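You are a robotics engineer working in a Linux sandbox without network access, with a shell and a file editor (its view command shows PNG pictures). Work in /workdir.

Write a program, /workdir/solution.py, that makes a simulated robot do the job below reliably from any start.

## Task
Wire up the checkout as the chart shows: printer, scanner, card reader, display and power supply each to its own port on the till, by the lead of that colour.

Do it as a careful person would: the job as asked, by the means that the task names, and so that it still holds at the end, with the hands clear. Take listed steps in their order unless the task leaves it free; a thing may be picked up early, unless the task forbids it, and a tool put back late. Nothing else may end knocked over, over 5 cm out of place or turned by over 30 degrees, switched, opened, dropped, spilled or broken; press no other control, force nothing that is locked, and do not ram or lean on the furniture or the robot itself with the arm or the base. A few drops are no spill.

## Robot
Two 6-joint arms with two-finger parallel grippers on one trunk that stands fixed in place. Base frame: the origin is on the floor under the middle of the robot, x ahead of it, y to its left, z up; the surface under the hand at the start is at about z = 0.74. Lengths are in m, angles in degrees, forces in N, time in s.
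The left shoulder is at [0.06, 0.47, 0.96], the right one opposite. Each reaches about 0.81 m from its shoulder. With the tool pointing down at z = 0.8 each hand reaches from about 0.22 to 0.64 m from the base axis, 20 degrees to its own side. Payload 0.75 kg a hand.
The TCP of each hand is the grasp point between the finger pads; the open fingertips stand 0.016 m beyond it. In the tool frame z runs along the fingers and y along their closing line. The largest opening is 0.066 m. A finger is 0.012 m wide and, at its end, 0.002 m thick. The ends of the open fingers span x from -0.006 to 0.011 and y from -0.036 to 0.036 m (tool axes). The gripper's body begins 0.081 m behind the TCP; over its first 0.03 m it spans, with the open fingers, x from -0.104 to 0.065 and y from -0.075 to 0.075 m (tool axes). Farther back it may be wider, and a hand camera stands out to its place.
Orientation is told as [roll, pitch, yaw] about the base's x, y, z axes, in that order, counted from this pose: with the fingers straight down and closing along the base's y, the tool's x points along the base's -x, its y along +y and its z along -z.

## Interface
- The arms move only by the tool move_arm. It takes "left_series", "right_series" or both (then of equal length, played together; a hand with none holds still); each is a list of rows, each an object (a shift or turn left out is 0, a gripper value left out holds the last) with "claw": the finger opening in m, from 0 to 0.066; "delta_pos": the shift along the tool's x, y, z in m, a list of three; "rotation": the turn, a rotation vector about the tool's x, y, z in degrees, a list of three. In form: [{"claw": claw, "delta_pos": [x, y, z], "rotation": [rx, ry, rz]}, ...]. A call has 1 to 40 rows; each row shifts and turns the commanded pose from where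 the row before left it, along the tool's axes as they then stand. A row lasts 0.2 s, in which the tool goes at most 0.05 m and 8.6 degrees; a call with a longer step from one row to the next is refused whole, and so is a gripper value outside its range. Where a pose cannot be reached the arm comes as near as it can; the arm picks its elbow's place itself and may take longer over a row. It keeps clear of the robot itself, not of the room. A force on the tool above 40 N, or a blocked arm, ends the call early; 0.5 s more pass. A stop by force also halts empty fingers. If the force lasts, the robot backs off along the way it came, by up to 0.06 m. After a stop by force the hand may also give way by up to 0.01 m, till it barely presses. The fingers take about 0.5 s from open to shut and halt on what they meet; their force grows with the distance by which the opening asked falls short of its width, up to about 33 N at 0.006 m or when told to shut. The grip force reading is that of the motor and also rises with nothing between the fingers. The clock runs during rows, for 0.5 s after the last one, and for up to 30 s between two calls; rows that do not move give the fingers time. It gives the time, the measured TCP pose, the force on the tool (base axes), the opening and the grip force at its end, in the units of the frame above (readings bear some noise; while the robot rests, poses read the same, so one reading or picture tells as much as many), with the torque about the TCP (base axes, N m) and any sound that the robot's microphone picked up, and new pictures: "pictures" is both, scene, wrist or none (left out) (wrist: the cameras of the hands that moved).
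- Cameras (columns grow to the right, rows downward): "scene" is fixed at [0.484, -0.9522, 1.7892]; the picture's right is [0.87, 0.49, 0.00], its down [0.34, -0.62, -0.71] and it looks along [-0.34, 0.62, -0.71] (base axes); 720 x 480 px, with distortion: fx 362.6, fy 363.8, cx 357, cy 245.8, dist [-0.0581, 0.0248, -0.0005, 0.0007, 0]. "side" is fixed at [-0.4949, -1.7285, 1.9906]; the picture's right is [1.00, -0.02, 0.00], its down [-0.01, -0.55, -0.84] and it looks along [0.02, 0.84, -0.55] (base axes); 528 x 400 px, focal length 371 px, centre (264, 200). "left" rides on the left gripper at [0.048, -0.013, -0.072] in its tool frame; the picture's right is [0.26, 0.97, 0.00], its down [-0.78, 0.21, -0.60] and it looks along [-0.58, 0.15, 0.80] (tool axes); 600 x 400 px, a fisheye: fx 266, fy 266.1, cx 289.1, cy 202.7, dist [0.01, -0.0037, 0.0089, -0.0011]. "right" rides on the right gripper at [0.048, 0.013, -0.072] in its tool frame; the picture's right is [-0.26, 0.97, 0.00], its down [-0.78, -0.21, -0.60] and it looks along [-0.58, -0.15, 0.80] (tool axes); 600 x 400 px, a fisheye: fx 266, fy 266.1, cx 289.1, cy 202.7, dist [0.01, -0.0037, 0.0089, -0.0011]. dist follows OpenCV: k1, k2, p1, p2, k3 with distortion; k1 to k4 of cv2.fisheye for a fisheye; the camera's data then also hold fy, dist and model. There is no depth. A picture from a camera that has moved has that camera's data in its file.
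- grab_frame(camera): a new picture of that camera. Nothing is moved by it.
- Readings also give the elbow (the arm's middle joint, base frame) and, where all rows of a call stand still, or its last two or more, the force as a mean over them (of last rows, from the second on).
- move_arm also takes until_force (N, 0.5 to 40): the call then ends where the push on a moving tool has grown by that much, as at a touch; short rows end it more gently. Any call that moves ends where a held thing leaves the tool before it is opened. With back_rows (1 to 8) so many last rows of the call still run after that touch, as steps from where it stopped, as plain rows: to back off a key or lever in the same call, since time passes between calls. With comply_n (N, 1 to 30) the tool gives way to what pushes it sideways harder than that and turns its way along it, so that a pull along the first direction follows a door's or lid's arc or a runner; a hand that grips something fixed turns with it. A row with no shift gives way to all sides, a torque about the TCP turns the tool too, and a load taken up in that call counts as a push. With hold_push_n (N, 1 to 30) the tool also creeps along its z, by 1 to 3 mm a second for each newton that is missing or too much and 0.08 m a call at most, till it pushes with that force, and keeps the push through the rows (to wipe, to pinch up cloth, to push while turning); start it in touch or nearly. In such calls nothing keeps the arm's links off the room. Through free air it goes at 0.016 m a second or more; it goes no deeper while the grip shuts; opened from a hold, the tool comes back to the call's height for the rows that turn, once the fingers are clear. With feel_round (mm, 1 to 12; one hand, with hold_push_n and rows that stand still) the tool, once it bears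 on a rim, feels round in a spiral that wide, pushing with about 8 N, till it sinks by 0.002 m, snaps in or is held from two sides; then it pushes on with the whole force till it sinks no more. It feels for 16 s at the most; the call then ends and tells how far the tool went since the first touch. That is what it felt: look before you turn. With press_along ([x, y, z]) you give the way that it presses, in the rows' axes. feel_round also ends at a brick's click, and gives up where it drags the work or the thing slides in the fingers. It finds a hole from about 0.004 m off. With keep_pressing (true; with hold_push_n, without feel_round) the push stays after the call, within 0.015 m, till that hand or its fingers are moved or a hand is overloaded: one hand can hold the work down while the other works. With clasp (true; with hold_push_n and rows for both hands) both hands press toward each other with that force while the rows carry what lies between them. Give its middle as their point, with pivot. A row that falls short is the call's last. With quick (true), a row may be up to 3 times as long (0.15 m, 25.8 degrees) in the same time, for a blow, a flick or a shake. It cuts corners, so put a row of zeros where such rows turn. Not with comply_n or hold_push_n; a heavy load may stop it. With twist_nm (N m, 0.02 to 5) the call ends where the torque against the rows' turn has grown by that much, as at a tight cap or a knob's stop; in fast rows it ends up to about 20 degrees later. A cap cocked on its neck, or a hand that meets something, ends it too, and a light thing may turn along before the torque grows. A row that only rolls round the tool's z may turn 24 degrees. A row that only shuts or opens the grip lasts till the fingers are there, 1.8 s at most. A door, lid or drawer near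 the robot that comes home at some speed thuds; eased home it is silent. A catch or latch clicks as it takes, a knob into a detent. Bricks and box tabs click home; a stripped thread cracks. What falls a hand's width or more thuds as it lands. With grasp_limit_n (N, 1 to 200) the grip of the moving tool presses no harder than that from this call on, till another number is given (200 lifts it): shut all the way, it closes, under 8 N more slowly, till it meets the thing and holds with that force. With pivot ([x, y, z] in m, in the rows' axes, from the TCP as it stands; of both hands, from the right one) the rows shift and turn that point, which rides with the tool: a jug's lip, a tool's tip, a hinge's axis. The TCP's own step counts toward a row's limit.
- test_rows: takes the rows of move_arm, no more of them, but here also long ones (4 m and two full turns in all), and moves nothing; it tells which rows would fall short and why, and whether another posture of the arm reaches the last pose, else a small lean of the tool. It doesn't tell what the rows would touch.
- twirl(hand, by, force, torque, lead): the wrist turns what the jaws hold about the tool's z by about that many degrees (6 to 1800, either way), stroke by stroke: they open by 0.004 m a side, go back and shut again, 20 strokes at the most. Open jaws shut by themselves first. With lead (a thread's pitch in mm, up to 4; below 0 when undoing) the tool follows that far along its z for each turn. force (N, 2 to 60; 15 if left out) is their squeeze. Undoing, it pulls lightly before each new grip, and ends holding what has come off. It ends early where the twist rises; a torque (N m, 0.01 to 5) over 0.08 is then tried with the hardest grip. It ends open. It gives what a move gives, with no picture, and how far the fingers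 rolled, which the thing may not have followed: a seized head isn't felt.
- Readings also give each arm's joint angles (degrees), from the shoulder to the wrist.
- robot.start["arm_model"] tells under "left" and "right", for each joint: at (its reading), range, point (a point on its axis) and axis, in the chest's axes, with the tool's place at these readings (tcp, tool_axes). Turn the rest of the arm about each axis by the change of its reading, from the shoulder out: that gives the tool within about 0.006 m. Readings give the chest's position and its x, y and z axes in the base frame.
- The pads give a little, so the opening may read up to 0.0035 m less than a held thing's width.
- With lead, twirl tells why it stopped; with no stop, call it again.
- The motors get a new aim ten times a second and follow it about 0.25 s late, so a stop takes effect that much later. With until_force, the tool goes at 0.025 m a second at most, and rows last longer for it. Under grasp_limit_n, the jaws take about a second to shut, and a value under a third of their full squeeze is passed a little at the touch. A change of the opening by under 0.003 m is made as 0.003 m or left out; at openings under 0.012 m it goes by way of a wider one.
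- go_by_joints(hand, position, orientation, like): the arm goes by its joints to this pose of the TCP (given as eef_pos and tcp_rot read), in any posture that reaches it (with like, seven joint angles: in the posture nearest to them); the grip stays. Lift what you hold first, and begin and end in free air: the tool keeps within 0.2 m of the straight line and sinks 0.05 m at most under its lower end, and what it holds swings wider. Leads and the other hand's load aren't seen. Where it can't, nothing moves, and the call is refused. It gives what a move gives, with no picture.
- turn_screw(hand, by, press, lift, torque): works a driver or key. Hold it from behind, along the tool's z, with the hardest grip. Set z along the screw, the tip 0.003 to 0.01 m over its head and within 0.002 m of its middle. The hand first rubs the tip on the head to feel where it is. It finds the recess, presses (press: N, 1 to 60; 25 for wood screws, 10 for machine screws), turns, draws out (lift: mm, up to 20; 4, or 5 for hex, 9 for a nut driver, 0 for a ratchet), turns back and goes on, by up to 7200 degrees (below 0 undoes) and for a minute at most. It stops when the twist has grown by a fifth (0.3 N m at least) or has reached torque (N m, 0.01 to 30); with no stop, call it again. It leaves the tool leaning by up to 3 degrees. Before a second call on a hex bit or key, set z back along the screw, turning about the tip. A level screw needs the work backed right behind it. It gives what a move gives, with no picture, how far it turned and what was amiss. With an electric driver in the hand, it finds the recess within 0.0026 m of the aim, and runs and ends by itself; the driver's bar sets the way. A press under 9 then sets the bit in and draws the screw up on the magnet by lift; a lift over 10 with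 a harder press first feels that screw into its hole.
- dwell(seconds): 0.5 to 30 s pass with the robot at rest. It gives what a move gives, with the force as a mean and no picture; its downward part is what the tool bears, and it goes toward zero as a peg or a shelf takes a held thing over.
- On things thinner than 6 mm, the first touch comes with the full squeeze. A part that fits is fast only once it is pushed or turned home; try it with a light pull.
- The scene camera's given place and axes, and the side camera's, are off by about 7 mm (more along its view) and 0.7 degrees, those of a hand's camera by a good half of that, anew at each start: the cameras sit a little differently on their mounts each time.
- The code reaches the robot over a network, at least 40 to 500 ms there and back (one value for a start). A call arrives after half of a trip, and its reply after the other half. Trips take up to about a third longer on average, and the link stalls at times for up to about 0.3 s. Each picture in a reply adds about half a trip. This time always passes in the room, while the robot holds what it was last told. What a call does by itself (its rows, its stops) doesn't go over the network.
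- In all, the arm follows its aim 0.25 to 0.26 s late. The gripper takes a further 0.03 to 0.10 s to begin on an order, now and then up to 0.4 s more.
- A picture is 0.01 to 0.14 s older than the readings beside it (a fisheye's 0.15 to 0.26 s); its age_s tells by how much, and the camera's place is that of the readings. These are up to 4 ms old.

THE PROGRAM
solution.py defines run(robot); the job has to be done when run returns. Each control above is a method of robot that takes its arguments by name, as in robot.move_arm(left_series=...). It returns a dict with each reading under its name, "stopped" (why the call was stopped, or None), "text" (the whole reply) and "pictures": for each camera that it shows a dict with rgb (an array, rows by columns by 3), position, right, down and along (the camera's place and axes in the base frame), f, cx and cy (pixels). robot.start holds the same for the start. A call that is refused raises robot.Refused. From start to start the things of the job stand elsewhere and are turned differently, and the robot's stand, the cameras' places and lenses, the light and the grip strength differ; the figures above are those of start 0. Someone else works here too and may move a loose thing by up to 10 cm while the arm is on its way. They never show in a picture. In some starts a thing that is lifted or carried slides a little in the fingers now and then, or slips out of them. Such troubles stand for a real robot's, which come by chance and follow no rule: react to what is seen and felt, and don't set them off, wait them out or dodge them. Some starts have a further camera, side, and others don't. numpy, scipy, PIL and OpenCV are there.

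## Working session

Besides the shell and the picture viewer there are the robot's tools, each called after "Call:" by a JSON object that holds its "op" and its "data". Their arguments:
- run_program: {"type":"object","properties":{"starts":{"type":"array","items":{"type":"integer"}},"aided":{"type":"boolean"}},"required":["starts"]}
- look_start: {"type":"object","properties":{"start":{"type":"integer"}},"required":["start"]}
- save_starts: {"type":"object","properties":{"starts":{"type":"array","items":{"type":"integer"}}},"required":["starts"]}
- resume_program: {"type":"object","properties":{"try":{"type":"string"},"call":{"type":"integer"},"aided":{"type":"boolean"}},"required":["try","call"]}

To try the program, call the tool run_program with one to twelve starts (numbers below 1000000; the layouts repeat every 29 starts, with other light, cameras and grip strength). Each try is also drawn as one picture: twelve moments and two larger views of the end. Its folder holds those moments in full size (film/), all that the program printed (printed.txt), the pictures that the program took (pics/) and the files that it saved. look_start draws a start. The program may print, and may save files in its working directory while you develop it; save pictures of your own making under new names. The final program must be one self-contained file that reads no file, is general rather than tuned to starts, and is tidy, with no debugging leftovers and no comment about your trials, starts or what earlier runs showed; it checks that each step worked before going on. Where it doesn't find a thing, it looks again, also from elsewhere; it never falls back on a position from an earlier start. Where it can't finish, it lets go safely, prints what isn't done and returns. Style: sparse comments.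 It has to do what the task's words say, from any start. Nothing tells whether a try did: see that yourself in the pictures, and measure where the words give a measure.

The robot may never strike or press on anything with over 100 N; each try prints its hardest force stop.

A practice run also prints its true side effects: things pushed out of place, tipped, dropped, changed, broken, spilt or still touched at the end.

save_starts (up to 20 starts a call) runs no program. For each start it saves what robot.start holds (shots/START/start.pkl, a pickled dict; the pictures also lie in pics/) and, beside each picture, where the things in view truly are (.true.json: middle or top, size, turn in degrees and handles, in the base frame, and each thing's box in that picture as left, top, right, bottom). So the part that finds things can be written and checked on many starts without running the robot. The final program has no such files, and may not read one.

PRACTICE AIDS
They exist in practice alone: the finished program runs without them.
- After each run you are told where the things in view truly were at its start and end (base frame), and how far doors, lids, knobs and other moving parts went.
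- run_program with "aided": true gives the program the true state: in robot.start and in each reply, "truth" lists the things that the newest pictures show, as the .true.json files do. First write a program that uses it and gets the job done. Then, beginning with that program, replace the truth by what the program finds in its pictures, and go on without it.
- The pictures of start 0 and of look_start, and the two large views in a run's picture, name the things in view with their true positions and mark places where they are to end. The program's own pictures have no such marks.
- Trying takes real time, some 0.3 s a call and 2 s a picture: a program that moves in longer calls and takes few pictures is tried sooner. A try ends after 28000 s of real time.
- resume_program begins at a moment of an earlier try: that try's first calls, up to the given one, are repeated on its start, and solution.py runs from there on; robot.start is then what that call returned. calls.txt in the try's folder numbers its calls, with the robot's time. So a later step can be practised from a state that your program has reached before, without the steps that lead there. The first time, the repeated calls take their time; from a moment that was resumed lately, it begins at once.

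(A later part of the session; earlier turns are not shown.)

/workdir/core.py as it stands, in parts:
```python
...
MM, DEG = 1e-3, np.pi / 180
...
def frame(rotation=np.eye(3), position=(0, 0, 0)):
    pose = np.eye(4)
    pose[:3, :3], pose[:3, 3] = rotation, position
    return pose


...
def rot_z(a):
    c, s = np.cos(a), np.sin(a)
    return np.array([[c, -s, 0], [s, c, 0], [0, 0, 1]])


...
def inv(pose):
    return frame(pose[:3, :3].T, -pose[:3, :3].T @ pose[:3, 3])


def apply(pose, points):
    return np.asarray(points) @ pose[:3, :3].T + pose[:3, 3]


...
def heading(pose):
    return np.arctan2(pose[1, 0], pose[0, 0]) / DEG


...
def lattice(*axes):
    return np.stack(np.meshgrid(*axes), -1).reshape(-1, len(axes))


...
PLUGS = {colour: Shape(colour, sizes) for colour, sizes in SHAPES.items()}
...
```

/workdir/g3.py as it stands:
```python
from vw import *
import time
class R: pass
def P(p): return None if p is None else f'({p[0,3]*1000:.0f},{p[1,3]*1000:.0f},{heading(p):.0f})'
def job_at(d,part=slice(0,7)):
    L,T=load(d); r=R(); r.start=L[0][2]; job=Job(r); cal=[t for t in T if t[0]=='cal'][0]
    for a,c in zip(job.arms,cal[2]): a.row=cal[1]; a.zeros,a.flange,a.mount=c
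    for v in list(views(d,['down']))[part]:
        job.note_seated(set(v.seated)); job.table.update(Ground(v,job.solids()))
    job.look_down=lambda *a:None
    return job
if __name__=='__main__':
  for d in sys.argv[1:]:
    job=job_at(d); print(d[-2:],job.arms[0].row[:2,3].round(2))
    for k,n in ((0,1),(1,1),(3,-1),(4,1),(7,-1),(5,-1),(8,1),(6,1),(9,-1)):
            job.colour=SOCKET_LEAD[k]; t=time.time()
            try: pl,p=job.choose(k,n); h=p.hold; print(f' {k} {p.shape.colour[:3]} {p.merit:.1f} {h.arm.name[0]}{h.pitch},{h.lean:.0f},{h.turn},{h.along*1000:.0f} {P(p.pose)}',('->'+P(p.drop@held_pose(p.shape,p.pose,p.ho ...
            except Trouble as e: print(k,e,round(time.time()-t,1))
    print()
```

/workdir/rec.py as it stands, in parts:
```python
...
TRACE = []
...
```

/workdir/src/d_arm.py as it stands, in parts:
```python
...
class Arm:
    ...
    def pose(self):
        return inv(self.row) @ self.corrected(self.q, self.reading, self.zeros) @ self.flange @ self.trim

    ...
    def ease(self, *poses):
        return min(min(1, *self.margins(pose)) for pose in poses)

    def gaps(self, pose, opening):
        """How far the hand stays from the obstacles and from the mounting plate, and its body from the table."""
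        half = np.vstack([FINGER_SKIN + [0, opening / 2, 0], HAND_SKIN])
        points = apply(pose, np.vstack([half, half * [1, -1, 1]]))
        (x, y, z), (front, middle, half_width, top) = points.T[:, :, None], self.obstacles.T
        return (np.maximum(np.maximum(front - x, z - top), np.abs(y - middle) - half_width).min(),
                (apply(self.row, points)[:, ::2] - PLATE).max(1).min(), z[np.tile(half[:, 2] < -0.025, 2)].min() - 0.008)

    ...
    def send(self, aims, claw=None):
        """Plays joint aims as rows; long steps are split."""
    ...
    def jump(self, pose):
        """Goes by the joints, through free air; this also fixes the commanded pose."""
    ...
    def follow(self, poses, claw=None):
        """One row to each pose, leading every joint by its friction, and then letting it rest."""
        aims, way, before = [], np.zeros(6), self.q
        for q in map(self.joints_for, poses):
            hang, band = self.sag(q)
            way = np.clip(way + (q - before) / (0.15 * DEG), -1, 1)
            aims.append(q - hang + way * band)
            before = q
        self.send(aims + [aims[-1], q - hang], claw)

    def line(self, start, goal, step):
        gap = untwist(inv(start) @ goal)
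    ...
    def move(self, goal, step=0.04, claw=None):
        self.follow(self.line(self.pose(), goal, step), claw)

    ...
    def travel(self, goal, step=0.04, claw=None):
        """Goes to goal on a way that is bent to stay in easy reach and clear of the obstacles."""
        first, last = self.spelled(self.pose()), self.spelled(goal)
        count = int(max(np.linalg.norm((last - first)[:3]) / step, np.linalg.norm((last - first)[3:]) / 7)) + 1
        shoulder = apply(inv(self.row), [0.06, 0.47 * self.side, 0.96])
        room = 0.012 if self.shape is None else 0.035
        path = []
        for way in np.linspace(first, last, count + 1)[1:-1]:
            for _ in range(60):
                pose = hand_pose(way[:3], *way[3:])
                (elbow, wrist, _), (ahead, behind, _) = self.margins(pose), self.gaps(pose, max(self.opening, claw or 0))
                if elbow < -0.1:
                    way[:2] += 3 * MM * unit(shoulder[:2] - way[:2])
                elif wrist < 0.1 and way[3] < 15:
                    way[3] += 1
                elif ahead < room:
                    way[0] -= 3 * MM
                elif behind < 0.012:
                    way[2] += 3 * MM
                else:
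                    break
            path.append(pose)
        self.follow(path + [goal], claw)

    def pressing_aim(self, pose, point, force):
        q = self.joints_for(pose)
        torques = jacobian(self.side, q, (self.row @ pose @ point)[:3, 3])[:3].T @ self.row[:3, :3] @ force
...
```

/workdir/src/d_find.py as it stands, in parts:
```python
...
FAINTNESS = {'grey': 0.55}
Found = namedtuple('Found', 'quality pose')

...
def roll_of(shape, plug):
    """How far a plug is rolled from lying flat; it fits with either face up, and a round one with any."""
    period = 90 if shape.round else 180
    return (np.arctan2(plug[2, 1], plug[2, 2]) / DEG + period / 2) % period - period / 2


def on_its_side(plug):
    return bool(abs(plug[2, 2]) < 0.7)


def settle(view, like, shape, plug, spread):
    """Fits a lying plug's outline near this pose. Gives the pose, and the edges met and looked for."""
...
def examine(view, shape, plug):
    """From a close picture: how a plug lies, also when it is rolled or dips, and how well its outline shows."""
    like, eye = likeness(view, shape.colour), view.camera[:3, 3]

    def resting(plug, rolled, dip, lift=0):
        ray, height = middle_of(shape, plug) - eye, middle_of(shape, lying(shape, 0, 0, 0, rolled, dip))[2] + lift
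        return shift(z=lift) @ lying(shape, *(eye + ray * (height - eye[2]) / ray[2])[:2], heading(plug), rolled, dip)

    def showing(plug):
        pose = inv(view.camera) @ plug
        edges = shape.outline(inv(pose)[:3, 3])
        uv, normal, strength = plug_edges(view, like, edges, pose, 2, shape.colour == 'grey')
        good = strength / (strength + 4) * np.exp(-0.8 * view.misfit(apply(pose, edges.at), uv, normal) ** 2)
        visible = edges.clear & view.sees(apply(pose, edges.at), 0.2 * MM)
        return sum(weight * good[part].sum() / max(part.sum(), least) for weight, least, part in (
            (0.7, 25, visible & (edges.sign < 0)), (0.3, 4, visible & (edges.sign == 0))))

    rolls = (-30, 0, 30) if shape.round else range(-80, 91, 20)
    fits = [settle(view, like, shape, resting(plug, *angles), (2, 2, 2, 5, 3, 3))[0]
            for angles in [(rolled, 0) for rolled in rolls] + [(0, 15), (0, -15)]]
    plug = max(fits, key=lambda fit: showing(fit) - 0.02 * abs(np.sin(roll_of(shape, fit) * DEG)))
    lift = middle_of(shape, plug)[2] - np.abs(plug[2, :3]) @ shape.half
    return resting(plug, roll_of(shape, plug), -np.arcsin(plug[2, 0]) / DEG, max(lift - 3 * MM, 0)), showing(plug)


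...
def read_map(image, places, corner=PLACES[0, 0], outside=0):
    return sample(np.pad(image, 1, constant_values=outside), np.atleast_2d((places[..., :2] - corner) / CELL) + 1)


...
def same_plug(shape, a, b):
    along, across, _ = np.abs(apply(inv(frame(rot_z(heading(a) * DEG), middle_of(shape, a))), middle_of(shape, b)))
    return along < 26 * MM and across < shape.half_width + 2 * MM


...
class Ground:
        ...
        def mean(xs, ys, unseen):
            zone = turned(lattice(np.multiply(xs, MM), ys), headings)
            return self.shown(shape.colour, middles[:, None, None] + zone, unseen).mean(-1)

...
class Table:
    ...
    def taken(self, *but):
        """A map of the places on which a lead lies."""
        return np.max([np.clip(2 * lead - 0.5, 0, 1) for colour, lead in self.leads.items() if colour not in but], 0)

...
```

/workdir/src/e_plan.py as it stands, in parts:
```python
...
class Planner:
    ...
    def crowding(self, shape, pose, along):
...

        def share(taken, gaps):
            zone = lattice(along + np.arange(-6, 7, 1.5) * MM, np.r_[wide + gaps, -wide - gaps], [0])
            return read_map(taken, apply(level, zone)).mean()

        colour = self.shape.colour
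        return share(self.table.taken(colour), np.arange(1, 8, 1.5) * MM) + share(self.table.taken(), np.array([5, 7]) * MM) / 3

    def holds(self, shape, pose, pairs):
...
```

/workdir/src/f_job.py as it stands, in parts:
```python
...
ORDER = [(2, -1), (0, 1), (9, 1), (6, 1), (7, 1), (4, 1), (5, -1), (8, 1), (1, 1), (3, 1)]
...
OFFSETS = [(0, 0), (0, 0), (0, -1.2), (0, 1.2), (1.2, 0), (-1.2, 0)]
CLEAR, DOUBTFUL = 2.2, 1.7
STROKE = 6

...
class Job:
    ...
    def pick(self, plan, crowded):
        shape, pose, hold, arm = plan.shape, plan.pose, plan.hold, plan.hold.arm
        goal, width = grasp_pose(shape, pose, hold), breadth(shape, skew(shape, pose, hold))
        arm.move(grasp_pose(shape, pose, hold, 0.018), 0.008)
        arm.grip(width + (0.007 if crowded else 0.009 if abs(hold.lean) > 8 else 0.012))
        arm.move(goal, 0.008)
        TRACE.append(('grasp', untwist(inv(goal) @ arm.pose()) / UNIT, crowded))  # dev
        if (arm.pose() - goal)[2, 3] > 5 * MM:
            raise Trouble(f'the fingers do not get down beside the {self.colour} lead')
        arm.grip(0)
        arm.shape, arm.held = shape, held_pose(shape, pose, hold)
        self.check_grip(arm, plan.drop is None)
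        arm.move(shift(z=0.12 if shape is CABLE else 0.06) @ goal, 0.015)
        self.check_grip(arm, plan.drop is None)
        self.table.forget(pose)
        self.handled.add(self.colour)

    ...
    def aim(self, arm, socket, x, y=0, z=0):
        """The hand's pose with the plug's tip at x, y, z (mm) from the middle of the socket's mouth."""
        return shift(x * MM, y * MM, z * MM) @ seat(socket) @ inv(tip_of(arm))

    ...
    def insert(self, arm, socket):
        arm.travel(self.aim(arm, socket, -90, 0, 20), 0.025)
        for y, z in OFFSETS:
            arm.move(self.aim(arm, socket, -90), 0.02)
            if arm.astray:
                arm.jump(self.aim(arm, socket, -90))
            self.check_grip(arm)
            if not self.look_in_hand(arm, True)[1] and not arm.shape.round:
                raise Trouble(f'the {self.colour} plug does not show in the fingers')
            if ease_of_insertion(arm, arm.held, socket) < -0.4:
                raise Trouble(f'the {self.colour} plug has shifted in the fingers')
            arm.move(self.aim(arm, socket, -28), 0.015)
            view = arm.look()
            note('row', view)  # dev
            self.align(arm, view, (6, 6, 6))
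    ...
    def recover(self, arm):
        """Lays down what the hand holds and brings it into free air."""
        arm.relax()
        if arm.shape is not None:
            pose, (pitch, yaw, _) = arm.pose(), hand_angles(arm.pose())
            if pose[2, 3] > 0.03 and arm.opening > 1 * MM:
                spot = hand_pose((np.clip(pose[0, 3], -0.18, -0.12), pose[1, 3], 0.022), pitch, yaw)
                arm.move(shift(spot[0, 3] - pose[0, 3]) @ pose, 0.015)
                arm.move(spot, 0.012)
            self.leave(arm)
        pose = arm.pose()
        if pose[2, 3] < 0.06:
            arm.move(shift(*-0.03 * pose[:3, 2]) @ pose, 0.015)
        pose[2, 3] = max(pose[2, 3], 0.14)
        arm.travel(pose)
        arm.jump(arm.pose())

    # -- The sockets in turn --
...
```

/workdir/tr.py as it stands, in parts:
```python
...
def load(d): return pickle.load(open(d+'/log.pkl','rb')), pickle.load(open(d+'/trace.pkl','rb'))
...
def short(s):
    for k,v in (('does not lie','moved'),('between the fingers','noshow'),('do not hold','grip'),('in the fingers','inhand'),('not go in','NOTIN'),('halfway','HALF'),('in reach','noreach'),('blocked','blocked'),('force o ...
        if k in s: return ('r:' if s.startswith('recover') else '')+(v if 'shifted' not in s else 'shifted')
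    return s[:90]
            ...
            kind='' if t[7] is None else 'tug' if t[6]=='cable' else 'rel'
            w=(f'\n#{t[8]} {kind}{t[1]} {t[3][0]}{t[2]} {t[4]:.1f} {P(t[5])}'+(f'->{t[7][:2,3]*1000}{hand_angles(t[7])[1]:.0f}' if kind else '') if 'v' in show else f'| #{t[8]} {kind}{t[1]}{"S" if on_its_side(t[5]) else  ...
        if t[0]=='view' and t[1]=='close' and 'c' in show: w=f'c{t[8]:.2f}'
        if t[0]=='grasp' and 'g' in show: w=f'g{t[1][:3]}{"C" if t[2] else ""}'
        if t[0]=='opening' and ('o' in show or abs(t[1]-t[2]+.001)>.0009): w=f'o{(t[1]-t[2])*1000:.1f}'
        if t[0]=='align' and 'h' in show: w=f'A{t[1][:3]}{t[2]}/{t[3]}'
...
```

View /workdir/v/a.png

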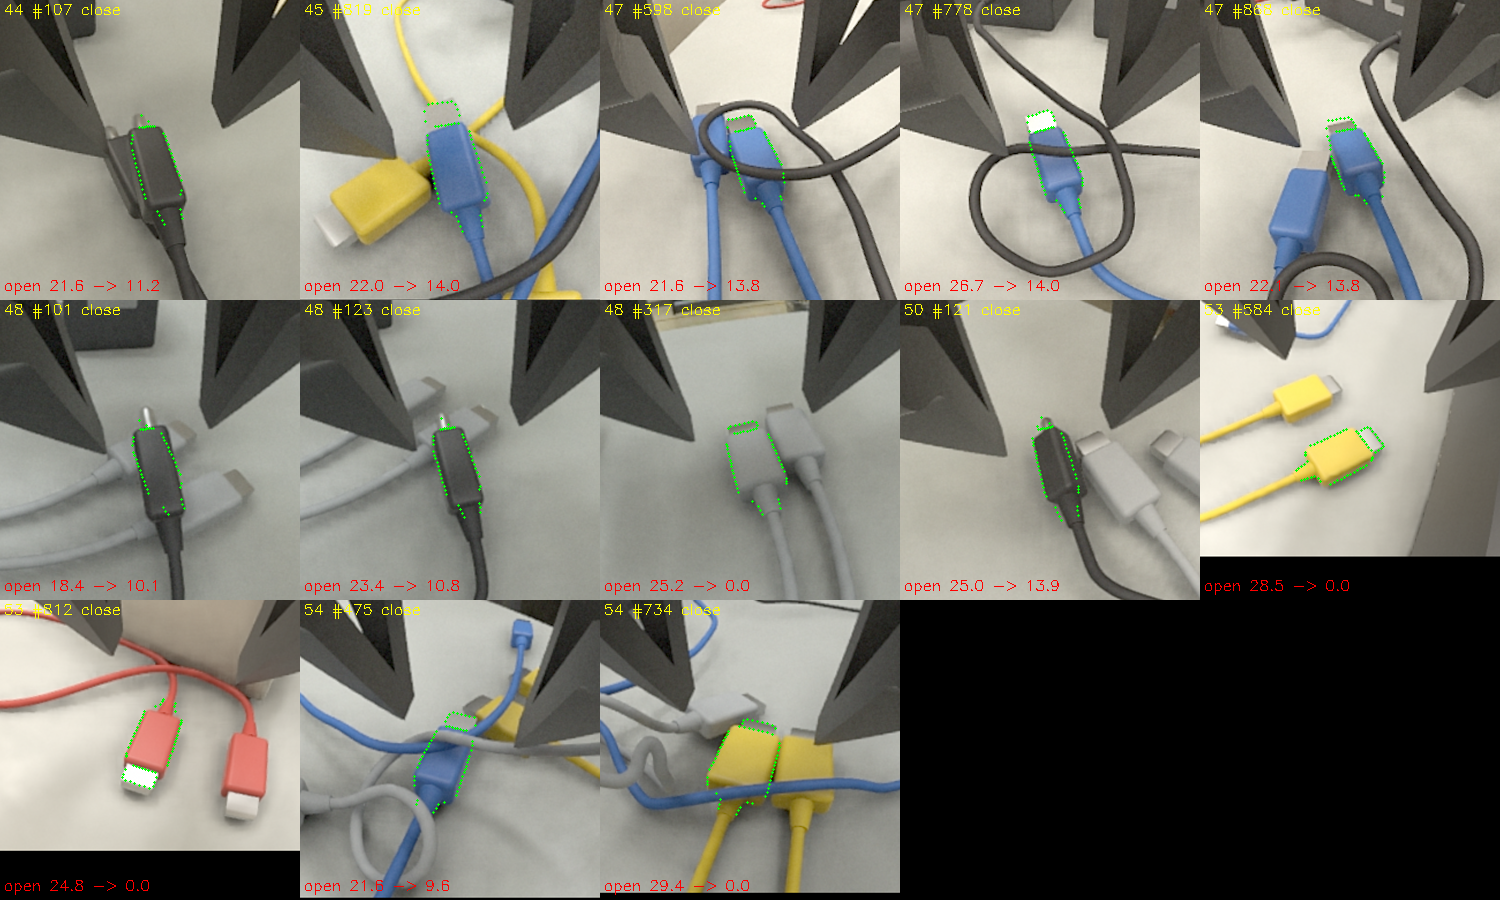

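```bash
cd /workdir && python - <<'E'
import pickle,numpy as np
L=pickle.load(open('runs/014_start53/log.pkl','rb'))
for i in range(808,818):
    n,k,o=L[i]; r=k.get('left_series',[{}]); print(i,n,len(r),np.round(np.sum([x.get('delta_pos',[0,0,0]) for x in r],0),3),o['left_eef_pos'],o['left_joint angles'],o['left_wrist_force'],[l[:150] for l in o['text'].split('\n') if not l.startswith(('left','right','chest','head','time','truth'))][:2])
print([ (j['range']) for j in L[0][2]['arm_model']['left']['joints']] if 'joints' in L[0][2]['arm_model']['left'] else L[0][2]['arm_model']['left'])
E
python tr.py vg runs/014_start53:700:900
```

```text
808 move_arm 1 [0 0 0] [0.3653, 0.5933, 0.9061] [-19.9, 2.6, 0.0, 117.8, -4.0, 60.6, -22.9] [-0.4, -0.2, 0.5] []
809 move_arm 14 [-0.053  0.074  0.069] [0.4713, 0.6099, 0.8432] [-28.4, 29.5, 0.0, 93.6, 23.5, 65.8, -119.3] [1.6, 0.9, -0.6] []
810 move_arm 1 [0 0 0] [0.4713, 0.61, 0.8432] [-28.4, 29.5, 0.0, 93.6, 23.5, 65.7, -119.3] [1.8, 1.2, 0.1] []
811 move_arm 4 [0.009 0.    0.034] [0.4707, 0.606, 0.8077] [-28.2, 32.4, 0.0, 96.7, 25.7, 59.1, -119.4] [-1.7, -1.9, -0.5] []
812 move_arm 1 [0 0 0] [0.4708, 0.606, 0.8078] [-28.2, 32.4, 0.0, 96.6, 25.7, 59.1, -119.4] [-1.6, -1.0, -0.6] []
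813 move_arm 1 [0 0 0] [0.4707, 0.6063, 0.8078] [-28.2, 32.4, 0.0, 96.6, 25.6, 59.1, -119.4] [-1.4, -1.4, 0.5] []
814 move_arm 9 [0.009 0.001 0.023] [0.4729, 0.6061, 0.7835] [-28.0, 36.3, 0.0, 95.2, 25.6, 58.0, -122.8] [-1.0, -1.2, -0.6] []
815 move_arm 1 [0 0 0] [0.473, 0.6063, 0.7837] [-28.0, 36.3, 0.0, 95.2, 25.7, 58.0, -123.1] [0.4, 0.5, 0.7] []
816 move_arm 2 [-0.005 -0.001 -0.027] [0.4678, 0.6099, 0.8031] [-28.4, 33.9, 0.0, 94.9, 23.8, 61.2, -121.3] [0.3, -0.7, -2.4] []
817 move_arm 1 [0 0 0] [0.4677, 0.6103, 0.8033] [-28.4, 33.8, 0.0, 94.9, 23.6, 61.2, -120.9] [0.7, 0.3, -3.4] []
{'at': [6.64, 0.59, 0.0, 99.68, 0.07, 80.64, 6.58], 'range': [[-175.0, 175.0], [-104.0, 70.0], [0.0, 0.0], [2.0, 178.0], [-175.0, 175.0], [-105.0, 126.0], [-175.0, 175.0]], 'point': [[0.06, 0.47, -0.0481], [0.06, 0.47, 0.0], [0.06, 0.47, 0.0], [0.1222, 0.4628, 0.2994], [0.3177, 0.44, 0.2637], [0.4154, 0.4286, 0.2459], [0.4138, 0.4287, 0.1412]], 'axis': [[0.0, 0.0, -1.0], [0.1157, 0.9933, 0.0], [0.0, 0.0, 0.0], [0.1157, 0.9933, 0.0], [-0.9774, 0.1138, 0.1783], [0.1155, 0.9933, -0.0012], [0.0159, -0.0006, 0.9999]], 'slides': [False, False, False, False, False, False, False], 'tcp': [0.4123, 0.4287, 0.0462], 'tool_axes': [[-0.9999, 0.0001, 0.0151], [0.0001, 1.0, 0.0006], [-0.0151, 0.0006, -0.9999]]}

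===== runs/014_start53 [444.3 137.1 738.8] [0] 
#711 tug8 l(-12, 0, 0) 1.5 (-212,-54,-118)->[-100.  -180.9]-90 g[-0.5 -1.1 -8.1]C o-4.4 grip 
#741 tug8 l(-12, 0, 0) 1.4 (-233,-77,-154)->[-139.5 -150.8]-60 g[-0.4  0.8 -3.2] o-4.4 grip 
#769 tug8 l(-12, 0, 0) 1.4 (-238,-72,-154)->[-139.5 -150.8]-60 g[-1.5 -2.7 -3.2]C o-3.9 grip 
#797 tug8 l(-12, 0, 0) 1.3 (-244,-74,-161)->[-159.5 -180.8]-60 g[ -5.   -2.1 -23.3]C o-2.2 o-2.2 
#809 rel1 l(-25, 0, 180) -0.1 (29,480,106)->[-100.   347.5]-90 g[ -6.5  -1.1 -26.7] o-17.2 grip 
#823 rel1 l(-25, 0, 180) 0.0 (29,479,106)->[-120.   317.5]-90 g[ 0.8 -0.5 -0.6] 
#839 1 l(-15, 0, 0) 0.1 (-130,337,108) g[ 0.1 -0.7 -0.2] o1.0 grip 
#853 1 l(-15, 0, 0) 0.2 (-129,337,109) g[ 0.3  0.1 -0.5] o1.0 grip 
#867 tug1 l(0, 0, 180) 0.5 (-86,352,-13)->[-120.   274.2]90 force 
#876 1 l(-15, 0, 0) 0.2 (-151,344,146) g[-0.5  0.  -0.2] 
```

```bash
cd /workdir && python - <<'E'
p='src/d_arm.py'; s=open(p).read()
s=s.replace('''        self.send(aims + [aims[-1], q - hang], claw)
''','''        self.send(aims + [aims[-1], q - hang], claw)
        self.astray |= np.linalg.norm((self.pose() - poses[-1])[:3, 3]) > 6 * MM
''')
s=s.replace('''        self.follow(path + [goal], claw)
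''','''        self.follow(path + [goal], claw)
        if self.astray and self.ease(goal) > 0:
            self.jump(goal)
''')
s=s.replace("np.abs(y - middle) - half_width).min(),","np.abs(y - middle) - half_width).min() + 3 * MM,")
open(p,'w').write(s)
p='src/d_find.py'; s=open(p).read()
s=s.replace('''    fits = [settle(view, like, shape, resting(plug, *angles), (2, 2, 2, 5, 3, 3))[0]
            for angles in [(rolled, 0) for rolled in rolls] + [(0, 15), (0, -15)]]
''','''    starts = [resting(plug, rolled, 0) for rolled in rolls] + [resting(plug, 0, 15), resting(plug, 0, -15)]
    starts.append(resting(plug @ frame(rot_z(np.pi), (-shape.length, 0, 0)), 0, 0))
    fits = [settle(view, like, shape, start, (2, 2, 2, 5, 3, 3))[0] for start in starts]
''')
open(p,'w').write(s)
p='src/e_plan.py'; s=open(p).read()
s=s.replace('''        def share(taken, gaps):
            zone = lattice(along + np.arange(-6, 7, 1.5) * MM, np.r_[wide + gaps, -wide - gaps], [0])
            return read_map(taken, apply(level, zone)).mean()

        colour = self.shape.colour
        return share(self.table.taken(colour), np.arange(1, 8, 1.5) * MM) + share(self.table.taken(), np.array([5, 7]) * MM) / 3
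''','''        def zone(*gaps):
            aside = wide + np.array(gaps) * MM
            return apply(level, lattice(along + np.arange(-6, 7, 1.5) * MM, np.r_[aside, -aside], [0]))

        cables = read_map(self.table.taken(self.shape.colour), zone(1, 2.5, 4, 5.5, 7)).mean()
        own = read_map(self.table.taken(), zone(5, 7)).mean()
        plugs = any((np.abs(apply(inv(other), zone(2, 5)) - body.centre)[:, :2] < body.half[:2]).all(1).any()
                    for colour, body in PLUGS.items() for quality, other in self.table.plugs[colour]
                    if quality > CLEAR and not (body is shape and same_plug(shape, pose, other)))
        return cables + own / 3 + plugs / 2
''')
open(p,'w').write(s)
p='src/d_find.py'; s=open(p).read()
s=s.replace("Found = namedtuple","CLEAR, DOUBTFUL = 2.2, 1.7\nFound = namedtuple")
open(p,'w').write(s)
p='src/f_job.py'; s=open(p).read()
s=s.replace("CLEAR, DOUBTFUL = 2.2, 1.7\n","")
s=s.replace("if (arm.pose() - goal)[2, 3] > 5 * MM:","if (arm.pose() - goal)[2, 3] > 0.012:")
s=s.replace('''        pose[2, 3] = max(pose[2, 3], 0.14)
        arm.travel(pose)
        arm.jump(arm.pose())
''','''        pose[2, 3] = max(pose[2, 3], 0.14)
        arm.travel(pose)
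''')
s=s.replace('''            arm.move(self.aim(arm, socket, -90), 0.02)
            if arm.astray:
                arm.jump(self.aim(arm, socket, -90))
''','''            arm.move(self.aim(arm, socket, -90), 0.02)
            if arm.astray:
                arm.jump(self.aim(arm, socket, -90))
''')
open(p,'w').write(s)
p='tr.py'; s=open(p).read()
s=s.replace('''{"S" if on_its_side(p) else ""})\'''','''{f" r{roll_of(PLUGS['red'],p):.0f}" if abs(roll_of(PLUGS["red"],p))>8 else ""})\'''')
s=s.replace("def P(p): return f'({p[0,3]*1000:.0f},{p[1,3]*1000:.0f},{heading(p):.0f}{f\" r{roll_of(PLUGS['red'],p):.0f}\" if abs(roll_of(PLUGS[\"red\"],p))>8 else \"\"})'","def RL(p): r=roll_of(PLUGS['red'],p); return f'r{r:.0f}' if abs(r)>9 else ''\ndef P(p): return f'({p[0,3]*1000:.0f},{p[1,3]*1000:.0f},{heading(p):.0f}{RL(p)})'\ndef H(h): return f'{h[0]},{h[1]:.0f}'+(',T' if h[2] else '')+(f',a{h[3]*1000:.0f}' if len(h)>3 and h[3] else '')")
s=s.replace("{t[3][0]}{t[2]} {t[4]:.1f}","{t[3][0]}{H(t[2])} {t[4]:.1f}")
s=s.replace("        if t[0]=='view' and t[1]=='close'","""        if t[0]=='replan': w=(f'>{t[2][0]}{H(t[1])} {t[3]:.1f} {P(t[4])}' if 'v' in show else RL(t[4]))+('' if (t[5] is None)==(kind=='') else ' REL' if kind=='' else ' DIR')
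        if t[0]=='view' and t[1]=='close'""")
s=s.replace("('does not lie','moved'),","('does not lie','moved'),('get down','high'),('cannot be taken','cannot'),")
s=s.replace("if t[0]=='opening' and ('o' in show or abs(t[1]-t[2]+.001)>.0009): w=f'o{(t[1]-t[2])*1000:.1f}'","if t[0]=='opening' and ('o' in show or abs(t[1]-t[2]+.001)>.0009 and abs(t[1]-lo)>.0005): w=f'o{(t[1]-t[2])*1000:.1f}'\n        if t[0]=='opening': lo=t[1]\n        if t[0]=='plan': lo=9")
open(p,'w').write(s)
E
cat > x5.py <<'E'


LIMIT = 1100
G1, G2, K, B, Y, R = [(0, 1), (2, 1)], [(2, 1), (0, 1)], [(6, 1), (9, 1)], [(7, 1), (4, 1)], [(5, -1), (8, 1)], [(1, 1), (3, 1)]
ORDERS = [G1 + K + B + Y + R, K + R + G1 + B + Y, R + G2 + B + K + Y]
_plain = run
def run(robot):
    n = int(robot.start['left_eef_pos'][0] * 1e4 + robot.start['right_eef_pos'][1] * 1e4) % 3
    ORDER[:] = ORDERS[n]; TRACE.append(('info', 'order', n))
    _plain(robot)
E
./build.sh x5.py rec.py; python g3.py runs/014_start4[35] | cut -c1-900; python tr.py - runs/014_start43 | cut -c1-300
```

```text
43 [0.49 0.04]
 0 gre -0.2 r-25,0,0,0 (-167,-344,-97) ->(-147,-38,-30) 1s | 1 red 0.7 l-25,-6,0,0 (-69,447,87)  0s | 3 red 0.7 l-25,-6,0,0 (-69,447,87)  0s | 4 blu 0.1 r-40,0,0,0 (-206,-64,100)  0s | 7 blu 0.5 r-30,9,0,0 (-249,-90,102)  0s | 5 yel 0.9 l-30,0,0,0 (-233,29,-117)  0s | 8 yel -0.1 l-25,1,0,0 (-195,16,-116) ->(-127,37,30) 1s | 6 bla 0.6 r-30,-9,0,0 (-49,52,70)  0s | 9 bla 0.4 r-25,0,0,0 (-87,63,69)  0s |
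45 [ 0.44 -0.  ]
 0 gre -0.3 r-25,-0,180,0 (-12,-472,-91) ->(-112,-103,-60) 1s | 1 red 1.0 l-25,0,0,0 (-69,279,58)  0s | 3 red 1.0 l-25,0,0,0 (-103,300,58)  0s | 4 blu 0.9 r-25,0,0,0 (-167,-127,118)  0s | 7 blu 0.8 r-25,0,0,0 (-203,-146,119)  0s | 5 yel 0.7 l-35,0,0,0 (-192,31,-117)  0s | 8 yel -0.1 l-25,0,0,0 (-157,12,-117) ->(-113,-73,-60) 1s | 6 bla -0.1 l-12,-0,0,0 (-98,83,-78) ->(-113,133,60) 0s | 9 bla -0.3 l-12,-0,0,0 (-98,83,-78) ->(-85,30,0) 1s |

===== runs/014_start43 [490.1  43.9 737.4] [0] | #54 rel2 | #72 2 o0.8 force x o-17.1 grip | #134 2 o0.3 OK | #179 rel0 | #195 rel0 | #211 0 o-17.1 grip | #227 0 force x o-17.1 grip | #298 rel0 o-8.2 grip | #315 tug0 o-2.0 | #327 rel9 | #343 9 shifted | #373 9 shifted | #397 9 shifted | #421 tug9 o7
```

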